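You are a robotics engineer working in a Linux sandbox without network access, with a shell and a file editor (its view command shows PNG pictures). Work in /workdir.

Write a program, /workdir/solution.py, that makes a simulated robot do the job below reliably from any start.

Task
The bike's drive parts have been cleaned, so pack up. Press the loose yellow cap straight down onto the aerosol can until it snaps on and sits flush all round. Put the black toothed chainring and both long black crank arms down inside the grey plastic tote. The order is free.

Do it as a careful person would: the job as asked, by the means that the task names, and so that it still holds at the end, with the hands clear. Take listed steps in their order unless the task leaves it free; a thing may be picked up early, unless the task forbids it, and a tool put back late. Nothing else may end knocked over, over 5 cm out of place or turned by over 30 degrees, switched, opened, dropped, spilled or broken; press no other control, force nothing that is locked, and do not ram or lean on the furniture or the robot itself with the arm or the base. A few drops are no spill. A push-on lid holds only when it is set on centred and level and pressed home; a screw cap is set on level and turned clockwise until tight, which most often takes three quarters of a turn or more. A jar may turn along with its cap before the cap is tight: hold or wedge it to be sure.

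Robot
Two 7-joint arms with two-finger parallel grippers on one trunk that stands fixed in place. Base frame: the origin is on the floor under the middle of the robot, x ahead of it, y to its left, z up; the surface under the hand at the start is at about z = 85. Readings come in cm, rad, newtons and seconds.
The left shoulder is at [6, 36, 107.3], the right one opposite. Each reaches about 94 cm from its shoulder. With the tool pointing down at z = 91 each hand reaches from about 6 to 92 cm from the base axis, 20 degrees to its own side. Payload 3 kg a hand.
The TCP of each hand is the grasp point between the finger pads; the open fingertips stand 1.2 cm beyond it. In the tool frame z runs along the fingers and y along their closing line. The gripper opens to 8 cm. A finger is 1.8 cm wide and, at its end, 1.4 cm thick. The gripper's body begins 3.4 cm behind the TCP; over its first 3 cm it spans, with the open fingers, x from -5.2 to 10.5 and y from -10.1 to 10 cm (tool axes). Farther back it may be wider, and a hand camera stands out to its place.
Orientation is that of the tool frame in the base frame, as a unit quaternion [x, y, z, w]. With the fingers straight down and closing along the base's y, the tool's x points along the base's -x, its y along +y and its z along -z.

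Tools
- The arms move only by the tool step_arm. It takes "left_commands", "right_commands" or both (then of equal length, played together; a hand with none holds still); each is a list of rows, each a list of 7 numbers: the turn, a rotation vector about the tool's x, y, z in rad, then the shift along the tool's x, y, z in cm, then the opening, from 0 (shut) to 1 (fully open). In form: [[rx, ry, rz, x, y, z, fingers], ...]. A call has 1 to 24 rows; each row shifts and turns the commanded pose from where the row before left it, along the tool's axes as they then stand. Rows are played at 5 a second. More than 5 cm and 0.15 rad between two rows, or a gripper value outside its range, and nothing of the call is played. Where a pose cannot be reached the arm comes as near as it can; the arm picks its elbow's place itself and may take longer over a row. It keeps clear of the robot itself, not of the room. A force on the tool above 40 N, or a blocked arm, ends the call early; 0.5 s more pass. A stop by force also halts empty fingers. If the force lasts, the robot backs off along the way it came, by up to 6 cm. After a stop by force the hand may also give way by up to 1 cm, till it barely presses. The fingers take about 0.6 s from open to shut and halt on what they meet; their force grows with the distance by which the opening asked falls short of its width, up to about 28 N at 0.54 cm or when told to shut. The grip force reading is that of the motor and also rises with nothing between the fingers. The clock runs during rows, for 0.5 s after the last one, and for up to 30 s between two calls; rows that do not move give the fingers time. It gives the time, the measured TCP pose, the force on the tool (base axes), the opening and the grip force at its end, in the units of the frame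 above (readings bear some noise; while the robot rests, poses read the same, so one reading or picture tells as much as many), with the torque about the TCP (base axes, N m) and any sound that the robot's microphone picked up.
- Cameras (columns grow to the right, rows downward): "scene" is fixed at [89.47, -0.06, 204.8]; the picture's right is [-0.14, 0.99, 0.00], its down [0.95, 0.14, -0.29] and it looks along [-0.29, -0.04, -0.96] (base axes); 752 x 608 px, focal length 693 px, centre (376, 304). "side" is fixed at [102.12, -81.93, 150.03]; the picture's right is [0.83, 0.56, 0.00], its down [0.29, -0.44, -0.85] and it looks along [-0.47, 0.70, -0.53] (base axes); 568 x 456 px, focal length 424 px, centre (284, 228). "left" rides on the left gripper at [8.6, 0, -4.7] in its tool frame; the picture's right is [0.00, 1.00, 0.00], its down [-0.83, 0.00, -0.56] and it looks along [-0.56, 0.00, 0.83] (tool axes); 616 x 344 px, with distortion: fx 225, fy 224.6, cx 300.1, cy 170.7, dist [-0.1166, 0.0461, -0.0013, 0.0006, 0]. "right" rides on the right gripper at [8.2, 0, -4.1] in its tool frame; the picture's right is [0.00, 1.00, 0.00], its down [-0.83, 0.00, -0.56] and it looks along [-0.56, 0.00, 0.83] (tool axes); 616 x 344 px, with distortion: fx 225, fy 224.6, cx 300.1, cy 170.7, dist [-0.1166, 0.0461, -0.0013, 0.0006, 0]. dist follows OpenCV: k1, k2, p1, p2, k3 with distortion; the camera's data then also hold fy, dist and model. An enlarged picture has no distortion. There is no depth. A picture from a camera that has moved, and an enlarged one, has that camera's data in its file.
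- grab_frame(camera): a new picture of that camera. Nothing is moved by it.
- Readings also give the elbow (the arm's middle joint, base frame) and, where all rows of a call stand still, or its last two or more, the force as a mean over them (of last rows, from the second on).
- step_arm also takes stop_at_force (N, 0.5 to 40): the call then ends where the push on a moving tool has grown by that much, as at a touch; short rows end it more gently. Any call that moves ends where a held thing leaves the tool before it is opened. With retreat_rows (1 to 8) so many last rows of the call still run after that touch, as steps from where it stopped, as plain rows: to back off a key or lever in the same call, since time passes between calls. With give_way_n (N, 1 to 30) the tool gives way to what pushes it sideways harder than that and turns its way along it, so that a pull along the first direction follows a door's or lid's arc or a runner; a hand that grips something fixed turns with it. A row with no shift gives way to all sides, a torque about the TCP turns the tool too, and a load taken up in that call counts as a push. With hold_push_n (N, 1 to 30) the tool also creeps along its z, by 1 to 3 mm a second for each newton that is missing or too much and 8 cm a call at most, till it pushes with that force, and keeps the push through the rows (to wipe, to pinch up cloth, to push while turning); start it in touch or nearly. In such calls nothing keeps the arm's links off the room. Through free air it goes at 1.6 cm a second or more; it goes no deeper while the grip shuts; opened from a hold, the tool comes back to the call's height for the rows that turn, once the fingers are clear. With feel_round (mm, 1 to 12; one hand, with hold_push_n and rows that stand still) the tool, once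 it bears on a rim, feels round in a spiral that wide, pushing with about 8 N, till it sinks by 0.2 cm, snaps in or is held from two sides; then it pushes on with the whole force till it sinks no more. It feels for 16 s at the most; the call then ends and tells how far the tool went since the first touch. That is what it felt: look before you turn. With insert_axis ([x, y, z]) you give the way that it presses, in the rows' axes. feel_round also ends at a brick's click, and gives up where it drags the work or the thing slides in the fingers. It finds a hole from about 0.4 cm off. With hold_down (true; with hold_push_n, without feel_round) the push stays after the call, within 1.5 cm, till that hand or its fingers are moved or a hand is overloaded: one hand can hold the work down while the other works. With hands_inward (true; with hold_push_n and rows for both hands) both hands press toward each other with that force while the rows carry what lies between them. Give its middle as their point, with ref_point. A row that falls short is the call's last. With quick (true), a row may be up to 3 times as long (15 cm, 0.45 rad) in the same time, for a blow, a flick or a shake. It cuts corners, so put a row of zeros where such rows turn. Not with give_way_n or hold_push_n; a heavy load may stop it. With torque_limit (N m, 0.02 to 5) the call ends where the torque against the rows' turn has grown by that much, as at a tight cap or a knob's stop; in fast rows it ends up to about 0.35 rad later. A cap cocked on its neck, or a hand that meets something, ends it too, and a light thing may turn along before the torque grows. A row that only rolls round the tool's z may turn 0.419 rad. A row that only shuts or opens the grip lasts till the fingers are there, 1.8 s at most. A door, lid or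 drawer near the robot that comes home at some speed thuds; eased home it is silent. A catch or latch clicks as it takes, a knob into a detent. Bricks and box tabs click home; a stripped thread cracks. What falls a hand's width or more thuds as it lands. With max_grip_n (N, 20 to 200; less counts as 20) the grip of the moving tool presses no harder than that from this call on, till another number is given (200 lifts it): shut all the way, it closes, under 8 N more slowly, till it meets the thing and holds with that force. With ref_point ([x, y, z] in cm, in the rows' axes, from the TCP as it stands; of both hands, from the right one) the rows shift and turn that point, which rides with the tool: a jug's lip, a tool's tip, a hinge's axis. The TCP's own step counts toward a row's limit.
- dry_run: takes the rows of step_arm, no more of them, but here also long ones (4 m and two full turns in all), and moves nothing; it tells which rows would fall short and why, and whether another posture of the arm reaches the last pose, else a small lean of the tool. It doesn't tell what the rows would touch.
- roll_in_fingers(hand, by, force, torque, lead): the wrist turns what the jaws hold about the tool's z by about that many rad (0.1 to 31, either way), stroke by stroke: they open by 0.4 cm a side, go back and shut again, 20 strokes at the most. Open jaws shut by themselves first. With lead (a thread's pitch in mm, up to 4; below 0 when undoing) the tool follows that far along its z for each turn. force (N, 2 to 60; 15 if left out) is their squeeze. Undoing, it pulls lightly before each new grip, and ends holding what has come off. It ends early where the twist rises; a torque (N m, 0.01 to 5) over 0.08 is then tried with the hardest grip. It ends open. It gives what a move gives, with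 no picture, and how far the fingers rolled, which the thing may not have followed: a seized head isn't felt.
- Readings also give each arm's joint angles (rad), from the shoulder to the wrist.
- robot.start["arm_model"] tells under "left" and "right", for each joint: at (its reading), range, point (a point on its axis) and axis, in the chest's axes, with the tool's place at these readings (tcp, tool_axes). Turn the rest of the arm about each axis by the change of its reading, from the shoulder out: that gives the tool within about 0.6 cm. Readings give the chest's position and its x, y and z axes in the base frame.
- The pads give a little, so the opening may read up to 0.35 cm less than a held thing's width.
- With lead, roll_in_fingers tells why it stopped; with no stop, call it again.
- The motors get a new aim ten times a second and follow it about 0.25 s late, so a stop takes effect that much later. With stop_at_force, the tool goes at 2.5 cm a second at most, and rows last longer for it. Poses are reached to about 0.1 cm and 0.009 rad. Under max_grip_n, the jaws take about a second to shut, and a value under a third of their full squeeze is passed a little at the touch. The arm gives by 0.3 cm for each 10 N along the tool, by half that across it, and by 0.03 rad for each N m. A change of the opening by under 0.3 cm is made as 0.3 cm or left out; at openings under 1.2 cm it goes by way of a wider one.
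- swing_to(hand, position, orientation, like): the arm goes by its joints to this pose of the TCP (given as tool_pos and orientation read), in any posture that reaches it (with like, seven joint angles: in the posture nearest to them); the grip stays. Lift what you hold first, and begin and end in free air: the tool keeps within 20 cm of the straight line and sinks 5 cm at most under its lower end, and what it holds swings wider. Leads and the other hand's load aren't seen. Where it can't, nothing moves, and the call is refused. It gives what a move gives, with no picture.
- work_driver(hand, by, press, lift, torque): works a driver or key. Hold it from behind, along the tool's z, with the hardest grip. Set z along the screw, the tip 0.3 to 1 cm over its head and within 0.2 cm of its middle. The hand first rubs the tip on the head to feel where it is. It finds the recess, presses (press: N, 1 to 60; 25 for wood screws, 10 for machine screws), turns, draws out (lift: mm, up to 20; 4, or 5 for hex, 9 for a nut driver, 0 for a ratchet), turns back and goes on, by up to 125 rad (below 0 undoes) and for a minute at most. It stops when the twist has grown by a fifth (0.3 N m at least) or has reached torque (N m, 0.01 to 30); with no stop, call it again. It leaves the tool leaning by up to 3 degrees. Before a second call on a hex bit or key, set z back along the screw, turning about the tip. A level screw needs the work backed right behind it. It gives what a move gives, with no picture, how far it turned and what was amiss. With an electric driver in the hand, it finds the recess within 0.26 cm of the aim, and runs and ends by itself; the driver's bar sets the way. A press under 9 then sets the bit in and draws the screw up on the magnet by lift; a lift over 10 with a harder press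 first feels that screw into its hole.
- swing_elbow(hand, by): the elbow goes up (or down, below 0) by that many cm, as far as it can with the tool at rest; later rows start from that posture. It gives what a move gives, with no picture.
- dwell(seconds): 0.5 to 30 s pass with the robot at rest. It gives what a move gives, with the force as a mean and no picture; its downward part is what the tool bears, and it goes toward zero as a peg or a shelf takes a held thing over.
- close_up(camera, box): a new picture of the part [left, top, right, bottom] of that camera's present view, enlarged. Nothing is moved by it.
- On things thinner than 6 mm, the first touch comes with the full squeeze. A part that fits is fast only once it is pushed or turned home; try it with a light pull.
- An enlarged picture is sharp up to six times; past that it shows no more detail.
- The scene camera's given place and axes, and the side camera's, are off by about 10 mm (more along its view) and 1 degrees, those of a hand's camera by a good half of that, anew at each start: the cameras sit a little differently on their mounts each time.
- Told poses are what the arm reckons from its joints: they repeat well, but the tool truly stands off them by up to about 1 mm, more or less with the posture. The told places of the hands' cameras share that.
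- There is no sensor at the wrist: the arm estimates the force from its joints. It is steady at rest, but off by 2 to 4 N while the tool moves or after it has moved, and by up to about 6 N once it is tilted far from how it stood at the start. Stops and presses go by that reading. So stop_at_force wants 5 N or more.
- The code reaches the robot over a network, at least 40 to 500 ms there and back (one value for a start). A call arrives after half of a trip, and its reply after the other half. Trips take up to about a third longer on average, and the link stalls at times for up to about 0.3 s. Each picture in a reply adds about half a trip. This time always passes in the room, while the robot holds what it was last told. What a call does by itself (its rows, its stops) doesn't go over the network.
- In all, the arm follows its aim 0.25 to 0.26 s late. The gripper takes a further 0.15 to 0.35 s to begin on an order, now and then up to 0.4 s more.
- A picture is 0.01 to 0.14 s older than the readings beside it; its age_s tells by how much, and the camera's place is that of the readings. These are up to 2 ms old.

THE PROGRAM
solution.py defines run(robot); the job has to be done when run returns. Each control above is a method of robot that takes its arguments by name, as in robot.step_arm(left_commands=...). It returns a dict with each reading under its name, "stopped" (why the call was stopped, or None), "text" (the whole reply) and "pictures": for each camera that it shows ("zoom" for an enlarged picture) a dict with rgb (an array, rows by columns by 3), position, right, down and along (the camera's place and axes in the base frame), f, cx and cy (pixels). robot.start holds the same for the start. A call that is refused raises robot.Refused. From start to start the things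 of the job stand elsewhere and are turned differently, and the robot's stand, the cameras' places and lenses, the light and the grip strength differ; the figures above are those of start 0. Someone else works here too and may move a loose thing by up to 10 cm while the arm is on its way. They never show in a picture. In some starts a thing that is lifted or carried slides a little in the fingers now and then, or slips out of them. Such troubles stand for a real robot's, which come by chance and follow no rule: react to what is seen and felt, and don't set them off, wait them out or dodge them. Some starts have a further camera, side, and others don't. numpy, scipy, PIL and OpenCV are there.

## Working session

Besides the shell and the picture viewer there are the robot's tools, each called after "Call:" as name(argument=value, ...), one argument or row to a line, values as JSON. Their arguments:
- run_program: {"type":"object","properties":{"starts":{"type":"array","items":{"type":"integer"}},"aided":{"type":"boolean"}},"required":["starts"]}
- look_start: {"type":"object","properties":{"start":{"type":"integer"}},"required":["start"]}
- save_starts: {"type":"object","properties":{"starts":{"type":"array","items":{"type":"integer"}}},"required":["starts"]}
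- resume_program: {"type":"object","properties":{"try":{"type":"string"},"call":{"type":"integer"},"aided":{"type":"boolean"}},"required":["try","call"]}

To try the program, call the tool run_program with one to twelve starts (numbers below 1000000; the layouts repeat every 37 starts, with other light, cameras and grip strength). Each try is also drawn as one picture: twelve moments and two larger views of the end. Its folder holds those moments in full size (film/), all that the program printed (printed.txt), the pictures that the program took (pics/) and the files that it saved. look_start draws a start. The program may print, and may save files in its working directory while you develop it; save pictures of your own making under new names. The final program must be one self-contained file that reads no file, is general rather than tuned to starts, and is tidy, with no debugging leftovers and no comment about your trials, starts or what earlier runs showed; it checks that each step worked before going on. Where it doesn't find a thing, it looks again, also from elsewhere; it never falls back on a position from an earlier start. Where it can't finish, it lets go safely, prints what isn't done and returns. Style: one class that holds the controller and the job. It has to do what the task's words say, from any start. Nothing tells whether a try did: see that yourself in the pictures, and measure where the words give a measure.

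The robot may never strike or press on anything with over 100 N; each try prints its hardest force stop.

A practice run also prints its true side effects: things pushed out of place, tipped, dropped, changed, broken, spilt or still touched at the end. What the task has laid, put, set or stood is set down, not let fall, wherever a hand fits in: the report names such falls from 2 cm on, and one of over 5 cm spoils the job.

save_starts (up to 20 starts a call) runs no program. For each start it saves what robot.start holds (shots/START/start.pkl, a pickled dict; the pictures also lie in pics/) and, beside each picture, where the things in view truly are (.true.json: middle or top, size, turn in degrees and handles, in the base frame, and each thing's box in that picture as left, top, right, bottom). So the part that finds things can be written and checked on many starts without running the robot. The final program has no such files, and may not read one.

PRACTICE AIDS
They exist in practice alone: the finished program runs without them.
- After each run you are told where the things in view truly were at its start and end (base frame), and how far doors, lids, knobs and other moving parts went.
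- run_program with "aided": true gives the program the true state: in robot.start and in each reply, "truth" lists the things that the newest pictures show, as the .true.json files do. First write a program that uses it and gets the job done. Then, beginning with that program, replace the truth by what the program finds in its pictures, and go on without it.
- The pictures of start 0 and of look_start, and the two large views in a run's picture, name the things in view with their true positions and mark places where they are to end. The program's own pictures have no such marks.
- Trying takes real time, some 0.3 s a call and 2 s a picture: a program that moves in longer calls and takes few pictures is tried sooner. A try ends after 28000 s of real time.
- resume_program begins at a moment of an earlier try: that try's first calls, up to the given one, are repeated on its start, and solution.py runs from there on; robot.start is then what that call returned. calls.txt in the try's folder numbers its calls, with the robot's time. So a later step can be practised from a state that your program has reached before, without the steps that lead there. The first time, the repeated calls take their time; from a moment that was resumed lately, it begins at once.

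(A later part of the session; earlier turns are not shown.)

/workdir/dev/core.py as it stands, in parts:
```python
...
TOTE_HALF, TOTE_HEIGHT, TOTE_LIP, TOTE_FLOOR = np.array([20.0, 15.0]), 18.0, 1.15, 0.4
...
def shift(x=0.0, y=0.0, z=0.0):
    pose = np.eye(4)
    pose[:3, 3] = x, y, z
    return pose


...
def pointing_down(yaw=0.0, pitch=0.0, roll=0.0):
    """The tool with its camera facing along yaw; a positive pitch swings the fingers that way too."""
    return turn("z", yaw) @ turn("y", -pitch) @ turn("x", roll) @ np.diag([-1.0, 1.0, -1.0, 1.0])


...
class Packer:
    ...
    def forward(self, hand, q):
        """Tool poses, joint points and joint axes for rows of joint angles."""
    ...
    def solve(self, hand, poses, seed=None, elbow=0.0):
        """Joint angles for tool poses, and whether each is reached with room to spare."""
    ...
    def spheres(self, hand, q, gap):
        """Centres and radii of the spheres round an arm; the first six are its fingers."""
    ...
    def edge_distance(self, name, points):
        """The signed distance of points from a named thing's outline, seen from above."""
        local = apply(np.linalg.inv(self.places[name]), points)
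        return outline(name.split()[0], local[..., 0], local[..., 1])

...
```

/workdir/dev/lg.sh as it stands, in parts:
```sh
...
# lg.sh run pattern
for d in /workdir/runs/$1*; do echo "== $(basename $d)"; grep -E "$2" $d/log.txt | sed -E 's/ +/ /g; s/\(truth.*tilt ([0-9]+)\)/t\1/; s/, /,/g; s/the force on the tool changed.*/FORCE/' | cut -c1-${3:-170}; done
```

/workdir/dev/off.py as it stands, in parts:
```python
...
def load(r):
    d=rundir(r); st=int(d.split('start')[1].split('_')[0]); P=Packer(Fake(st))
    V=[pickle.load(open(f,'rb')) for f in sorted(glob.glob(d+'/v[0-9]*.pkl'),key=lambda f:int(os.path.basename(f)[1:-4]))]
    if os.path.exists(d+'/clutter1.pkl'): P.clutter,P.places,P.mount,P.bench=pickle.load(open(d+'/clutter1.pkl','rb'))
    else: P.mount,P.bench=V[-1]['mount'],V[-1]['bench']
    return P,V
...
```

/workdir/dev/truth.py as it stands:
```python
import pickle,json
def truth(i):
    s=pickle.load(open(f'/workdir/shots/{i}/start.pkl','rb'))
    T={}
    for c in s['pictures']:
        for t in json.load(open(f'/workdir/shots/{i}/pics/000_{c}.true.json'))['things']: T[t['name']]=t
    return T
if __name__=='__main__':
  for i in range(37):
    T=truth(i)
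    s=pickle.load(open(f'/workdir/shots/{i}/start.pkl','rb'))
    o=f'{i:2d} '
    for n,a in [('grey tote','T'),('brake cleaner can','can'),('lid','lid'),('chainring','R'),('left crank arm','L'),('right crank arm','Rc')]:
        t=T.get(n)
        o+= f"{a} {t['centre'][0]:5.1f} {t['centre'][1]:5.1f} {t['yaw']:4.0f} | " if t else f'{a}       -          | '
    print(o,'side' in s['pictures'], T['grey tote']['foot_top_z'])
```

View /workdir/dev/m1.png

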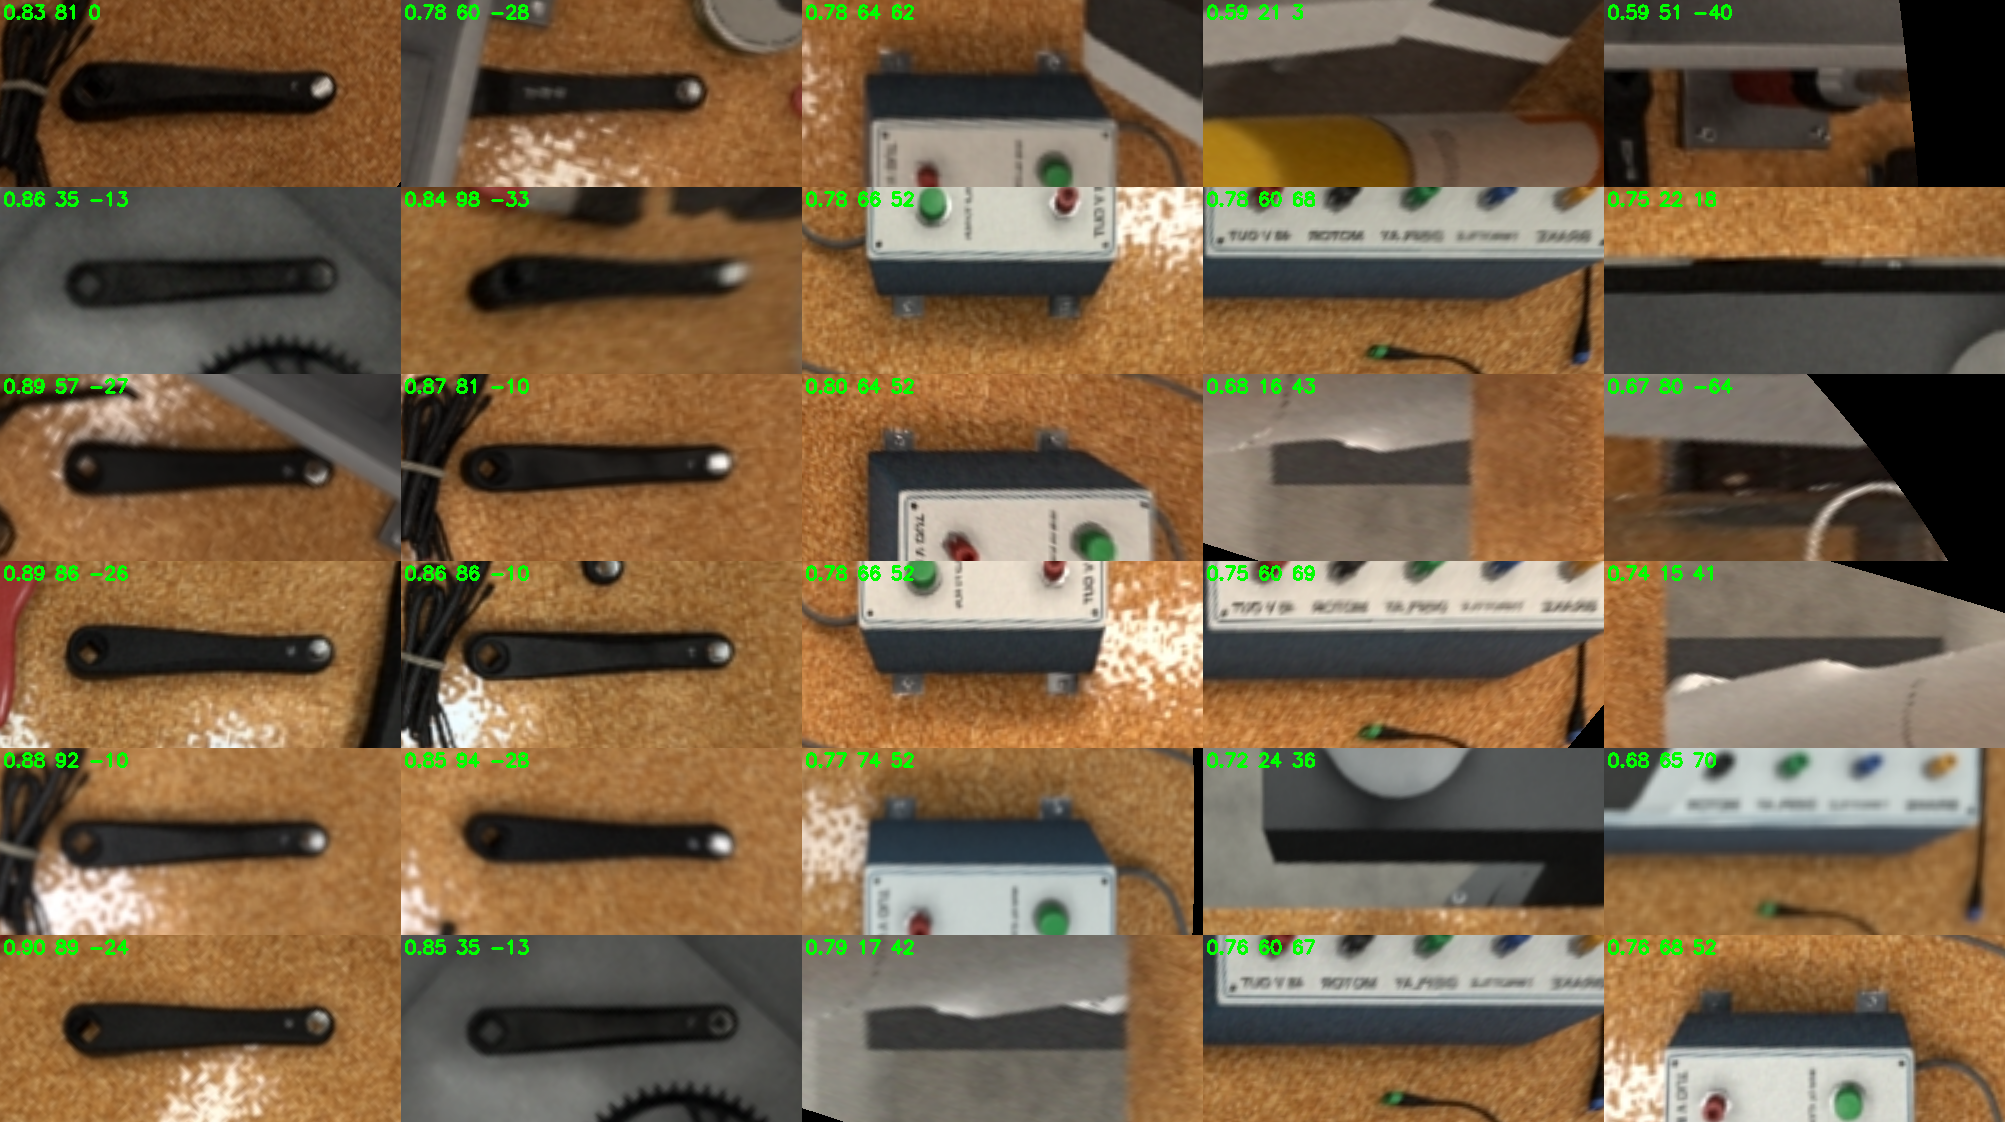

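```bash
cd /workdir/dev; grep -n -E "choose|SETBACK|STOP|drag|take|find crank" ../runs/011_start10/log.txt | sed -n 22,60p | sed -E 's/ +/ /g; s/, /,/g; s/stopped in row//; s/the force on the tool changed.*/FORCE/' | cut -c1-190; echo; grep -n -E "choose|SETBACK|cap_can|take|find ca" ../runs/011_start61/log.txt | head -12 | sed -E 's/ +/ /g; s/, /,/g' | cut -c1-190
```

```text
230:337.0 417 choose right cost 1.31 base 0.41 at [36.03,-12.91,87.32] z [-0.22,-0.22,-0.95] camyaw 45 q [0.66,0.03,0.01,2.57,-0.05,0.85,-0.08] 0.7s
243:362.6 450 #168 step_arm right {'stop_at_force': 7.0} -> [35.82,-12.69,87.32] gap 3.3 F [0.3,-1.8,-0.5] STOP  12 (right hand): FORCE
249:368.6 454 take crank 2
250:368.6 455 choose right cost 4.67 base 2.55 at [91.68,-33.08,87.15] z [0.43,-0.06,-0.9] camyaw -176 q [0.06,1.08,-0.02,1.02,-0.1,0.6,-3.07] 0.1s
260:383.0 467 find crank 2 ([95.18,-32.97],4) score 0.84 0.88 ERR [-0.22,-0.07] 0.0 (truth [95.4,-32.9,86.2] tilt 0) 0.1s
267:396.2 477 choose right cost 5.3 base 2.41 at [42.0,-16.75,87.55] z [0.19,0.38,-0.9] camyaw -105 q [0.24,-0.02,0.35,2.74,1.42,0.22,1.08] 0.8s
268:398.8 480 #184 step_arm right {} -> [91.02,-33.21,99.7] gap 0.0 F [0.9,-1.0,2.2] STOP  3 (right hand): the held thing left the tool; the commanded pose is now the measured one 
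269:398.8 480 SETBACK  3 (right hand): the held thing left the tool; the commanded pose is now the measured one
332:479.9 575 find crank 2 ([93.77,-33.42],-9) score 0.87 0.9 ERR [-0.43,-0.02] 0.0 (truth [94.2,-33.4,86.2] tilt 0) 2.7s
333:479.9 575 take crank 2
334:479.9 576 choose right cost 2.49 base 1.45 at [91.5,-33.06,86.94] z [0.42,-0.07,-0.91] camyaw 171 q [0.08,1.08,-0.06,1.03,-0.07,0.61,-2.87] 0.1s
341:496.1 590 find crank 2 ([93.89,-33.42],-9) score 0.88 0.9 ERR [-0.31,-0.02] 0.0 (truth [94.2,-33.4,86.2] tilt 0) 0.1s
345:502.0 597 SETBACK the crank 2 has been moved
346:502.0 597 SETBACK the crank 2 has been moved
351:506.0 600 take crank 2
352:506.0 600 choose right cost 2.49 base 1.45 at [91.62,-33.06,86.94] z [0.42,-0.07,-0.91] camyaw 171 q [0.08,1.09,-0.06,1.01,-0.07,0.61,-2.87] 0.1s
356:509.2 604 find crank 2 ([100.07,-33.75],-10) score 0.75 0.76 ERR [-0.03,-0.05] -1.0 (truth [100.1,-33.7,86.2] tilt 0) 0.1s
357:509.2 604 choose right cost 8.37 base 5.0 at [95.34,-32.92,87.21] z [0.54,-0.01,-0.84] camyaw 170 q [0.06,1.27,-0.04,0.74,0.01,0.57,-2.94] 0.1s
358:509.2 604 drag_clear crank 2
359:509.2 605 choose none
362:511.4 607 find crank 2 ([100.07,-33.75],-10) score 0.88 0.88 ERR [-0.03,-0.05] -1.0 (truth [100.1,-33.7,86.2] tilt 0) 0.1s
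366:520.6 615 #248 step_arm right {'stop_at_force': 7.0} -> [95.21,-33.01,87.65] gap 5.51 F [-0.3,0.5,1.3] STOP  4 (right hand): the arm was blocked (forearm on something outside); the comma
369:524.1 619 choose right cost 2.92 base 1.76 at [42.66,-16.29,88.02] z [0.19,0.51,-0.84] camyaw -120 q [0.16,-0.03,0.36,2.71,1.58,0.36,1.09] 0.8s
380:542.0 645 SETBACK the tote is no longer where it was
391:566.3 671 #263 step_arm right {'stop_at_force': 7.0} -> [95.23,-33.01,87.64] gap 3.54 F [0.4,-1.5,1.4] STOP  13 (right hand): FORCE
447:639.7 746 find crank 2 ([99.8,-33.63],-9) score 0.87 0.91 ERR [-0.4,0.07] 0.0 (truth [100.2,-33.7,86.2] tilt 0) 2.7s
448:639.7 746 take crank 2
449:639.7 746 choose right cost 9.14 base 4.5 at [95.06,-32.88,87.0] z [0.52,-0.08,-0.85] camyaw 171 q [0.08,1.26,-0.08,0.75,-0.09,0.59,-2.85] 0.1s
450:639.7 746 drag_clear crank 2
451:639.7 746 choose none
458:656.2 758 find crank 2 ([100.04,-33.75],-9) score 0.82 0.85 ERR [-0.16,-0.05] 0.0 (truth [100.2,-33.7,86.2] tilt 0) 0.1s
462:665.1 767 #315 step_arm right {'stop_at_force': 7.0} -> [95.1,-32.86,87.75] gap 5.51 F [-1.4,-1.5,1.0] STOP  4 (right hand): the arm was blocked (forearm on something outside); the comma
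463:665.1 767 SETBACK the fingers met something on the way to the crank 2
464:665.1 767 SETBACK the fingers met something on the way to the crank 2
469:668.8 771 take crank 2
470:668.8 771 choose right cost 11.62 base 5.0 at [95.3,-33.0,87.21] z [0.54,0.0,-0.84] camyaw 171 q [0.05,1.26,-0.04,0.75,0.02,0.56,-2.97] 0.1s
471:668.8 771 drag_clear crank 2
472:668.8 772 choose none
476:672.5 775 find crank 2 ([100.04,-33.63],-9) score 0.86 0.88 ERR [-0.16,0.07] 0.0 (truth [100.2,-33.7,86.2] tilt 0) 0.1s

1: 0.0 0 cap_can cap
65: 67.1 102 find cap ([32.3,35.1],0) score 0.99 0.0 ERR [-0.7,0.1] (truth [33.0,35.0,87.3] tilt 0) 0.2s
66: 67.1 110 find can ([44.35,36.4],0) score 0.45 0.45 ERR [-0.15,0.1] (truth [44.5,36.3,93.1] tilt 0) 7.2s
70: 67.1 121 take cap
71: 67.1 121 choose right cost 3.75 base 0.0 at [32.3,35.1,88.35] z [0.0,0.0,-1.0] camyaw 60 q [1.22,0.88,-0.01,1.21,0.01,1.05,0.16] 0.2s
79: 95.4 145 find cap ([33.03,35.11],0) score 0.99 0.0 ERR [0.03,0.11] (truth [33.0,35.0,87.3] tilt 0) 0.0s
86:107.1 159 choose none
87:107.1 159 SETBACK there is no room round the can
91:110.6 166 cap_can cap
92:110.6 166 choose none
93:110.6 166 SETBACK there is no room round the can
95:110.6 166 cap_can cap
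```

```bash
cd /workdir/dev; grep -h "was blocked" ../runs/*/log.txt | sed -E 's/ +/ /g' | cut -c1-170 | head; grep -c "was blocked" ../runs/*/log.txt; python - <<'E'
from off import *
P,V=load('011_start10')
for tcp,zdir,q0 in (([95.21,-33.01,87.65],None,[0.06,1.27,-0.04,0.74,0.01,0.57,-2.94]),([95.1,-32.86,87.75],None,[0.08,1.26,-0.08,0.75,-0.09,0.59,-2.85]),([94.01,-32.77,86.99],None,None)):
    if q0 is None:
        pose=shift(*tcp)@pointing_down(179,-32); q=P.solve('right',pose)[0]
    else:
        pose=P.forward('right',np.array(q0))[0][0]; pose[:3,3]=tcp; q=P.solve('right',pose,seed=np.array(q0))[0]
    c,r=P.spheres('right',q,5.5); c=c[0]
    h=c[:,2]-85; across=abs(P.edge_distance('tote',c)+TOTE_LIP/2)-TOTE_LIP/2-0.1
    d=np.hypot(np.maximum(across,0),np.maximum(h-18,0))-r
    print(np.round(q,2)); print(np.round(np.c_[c,r,d][-11:],1)); print(np.round(P.forward('right',q)[1][0],1)[2:6].tolist())
E
grep -n "choose" ../runs/011_start10/log.txt | sed -n 5,8p | cut -c1-200
```

```text
move left [ 38.26 -11.78 86. ] -> [ 38.48 -12.07 87.65] rot err 0.018 stopped in row 9 (left hand): the arm was blocked (forearm on something outside); the commanded pose
520.6 615 #248 step_arm right {'stop_at_force': 7.0} -> [95.21, -33.01, 87.65] gap 5.51 F [-0.3, 0.5, 1.3] STOP stopped in row 4 (right hand): the arm was blocked (forear
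665.1 767 #315 step_arm right {'stop_at_force': 7.0} -> [95.1, -32.86, 87.75] gap 5.51 F [-1.4, -1.5, 1.0] STOP stopped in row 4 (right hand): the arm was blocked (forear
681.4 782 #323 step_arm right {'stop_at_force': 7.0} -> [95.15, -32.83, 87.6] gap 5.51 F [2.5, -0.8, 2.5] STOP stopped in row 5 (right hand): the arm was blocked (forearm
837.6 946 #395 step_arm right {'stop_at_force': 7.0} -> [95.14, -32.97, 87.92] gap 5.51 F [1.1, -1.0, 0.1] STOP stopped in row 5 (right hand): the arm was blocked (forear
../runs/006_start0/log.txt:1
../runs/007_start0/log.txt:0
../runs/008_start0/log.txt:0
../runs/009_start0/log.txt:0
../runs/010_start10/log.txt:0
../runs/010_start13/log.txt:0
../runs/010_start21/log.txt:0
../runs/010_start3/log.txt:0
../runs/010_start35/log.txt:0
../runs/010_start4/log.txt:0
../runs/011_start10/log.txt:4
../runs/011_start14/log.txt:0
../runs/011_start3/log.txt:0
../runs/011_start32/log.txt:0
../runs/011_start42/log.txt:0
../runs/011_start53/log.txt:0
../runs/011_start61/log.txt:0
../runs/011_start63/log.txt:0
[[ 0.05  1.25 -0.04  0.77  0.01  0.56 -2.95]]
[[ 76.8 -35.9 100.5   5.   17.5]
 [ 76.7 -32.4 100.4   5.1  17.3]
 [ 76.6 -28.9 100.4   5.3  17. ]
 [ 76.5 -25.9 100.3   5.3  17. ]
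 [ 70.1 -25.  103.3   4.2  11.7]
 [ 64.7 -25.2 105.9   3.5   7.4]
 [ 59.3 -26.8 108.5   4.    3.5]
 [ 54.1 -31.9 111.2   6.    2.2]
 [ 48.8 -34.  113.8   6.    5.6]
 [  6.5 -45.  107.3   5.7  13.6]
 [  5.5 -27.  107.3   5.7  13.3]]
[[35.9, -34.4, 117.4], [38.5, -34.6, 109.6], [76.7, -33.4, 100.5], [76.7, -33.4, 100.5]]
[[ 0.08  1.25 -0.08  0.75 -0.09  0.6  -2.85]]
[[ 77.  -35.  101.2   5.   17.8]
 [ 76.7 -31.5 100.7   5.1  17.4]
 [ 76.4 -28.1 100.1   5.3  16.9]
 [ 76.1 -25.1  99.7   5.3  16.6]
 [ 69.7 -24.3 102.4   4.2  11.3]
 [ 64.2 -24.4 105.    3.5   6.7]
 [ 58.9 -26.  107.7   4.    2.7]
 [ 53.9 -31.  111.    6.    2. ]
 [ 48.7 -33.1 113.8   6.    5.6]
 [  6.7 -45.  107.3   5.7  13.3]
 [  5.3 -27.  107.3   5.7  13.5]]
[[35.9, -33.6, 117.3], [38.5, -34.0, 109.4], [76.8, -32.5, 100.9], [76.8, -32.5, 100.9]]
[[ 0.05  1.17 -0.02  0.93 -0.03  0.49 -3.05]]
[[ 75.7 -35.7 100.    5.   16.4]
 [ 75.5 -32.2  99.9   5.1  16.2]
 [ 75.3 -28.7  99.7   5.3  15.8]
 [ 75.2 -25.7  99.6   5.3  15.7]
 [ 69.1 -24.9 103.    4.2  10.7]
 [ 63.9 -25.1 106.    3.5   6.6]
 [ 58.8 -26.7 109.1   4.    3.6]
 [ 53.9 -31.9 112.4   6.    3.4]
 [ 48.8 -34.  115.5   6.    7.1]
 [  6.5 -45.  107.3   5.7  13.6]
 [  5.5 -27.  107.3   5.7  13.3]]
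[[35.0, -34.5, 119.7], [38.3, -34.5, 112.1], [75.6, -33.2, 99.9], [75.6, -33.2, 99.9]]
134:190.4   262    choose right cost 4.17 base 2.85 at [93.8, -32.79, 87.0] z [0.53, -0.01, -0.85] camyaw 179 q [0.05, 1.16, -0.02, 0.95, -0.03, 0.48, -3.05] 0.1s
152:223.5   302   choose right cost 2.55 base 1.62 at [37.14, -13.64, 87.35] z [-0.38, 0.37, -0.85] camyaw -45 q [0.51, 0.03, -0.05, 2.62, 0.73, 0.85, 0.64] 0.8s
216:304.6   391    choose right cost 1.69 base 0.65 at [85.57, -10.91, 86.88] z [0.31, 0.03, -0.95] camyaw -175 q [0.34, 1.04, -0.04, 1.05, -0.05, 0.74, -2.87] 0.1s
230:337.0   417   choose right cost 1.31 base 0.41 at [36.03, -12.91, 87.32] z [-0.22, -0.22, -0.95] camyaw 45 q [0.66, 0.03, 0.01, 2.57, -0.05, 0.85, -0.08] 0.7s
```

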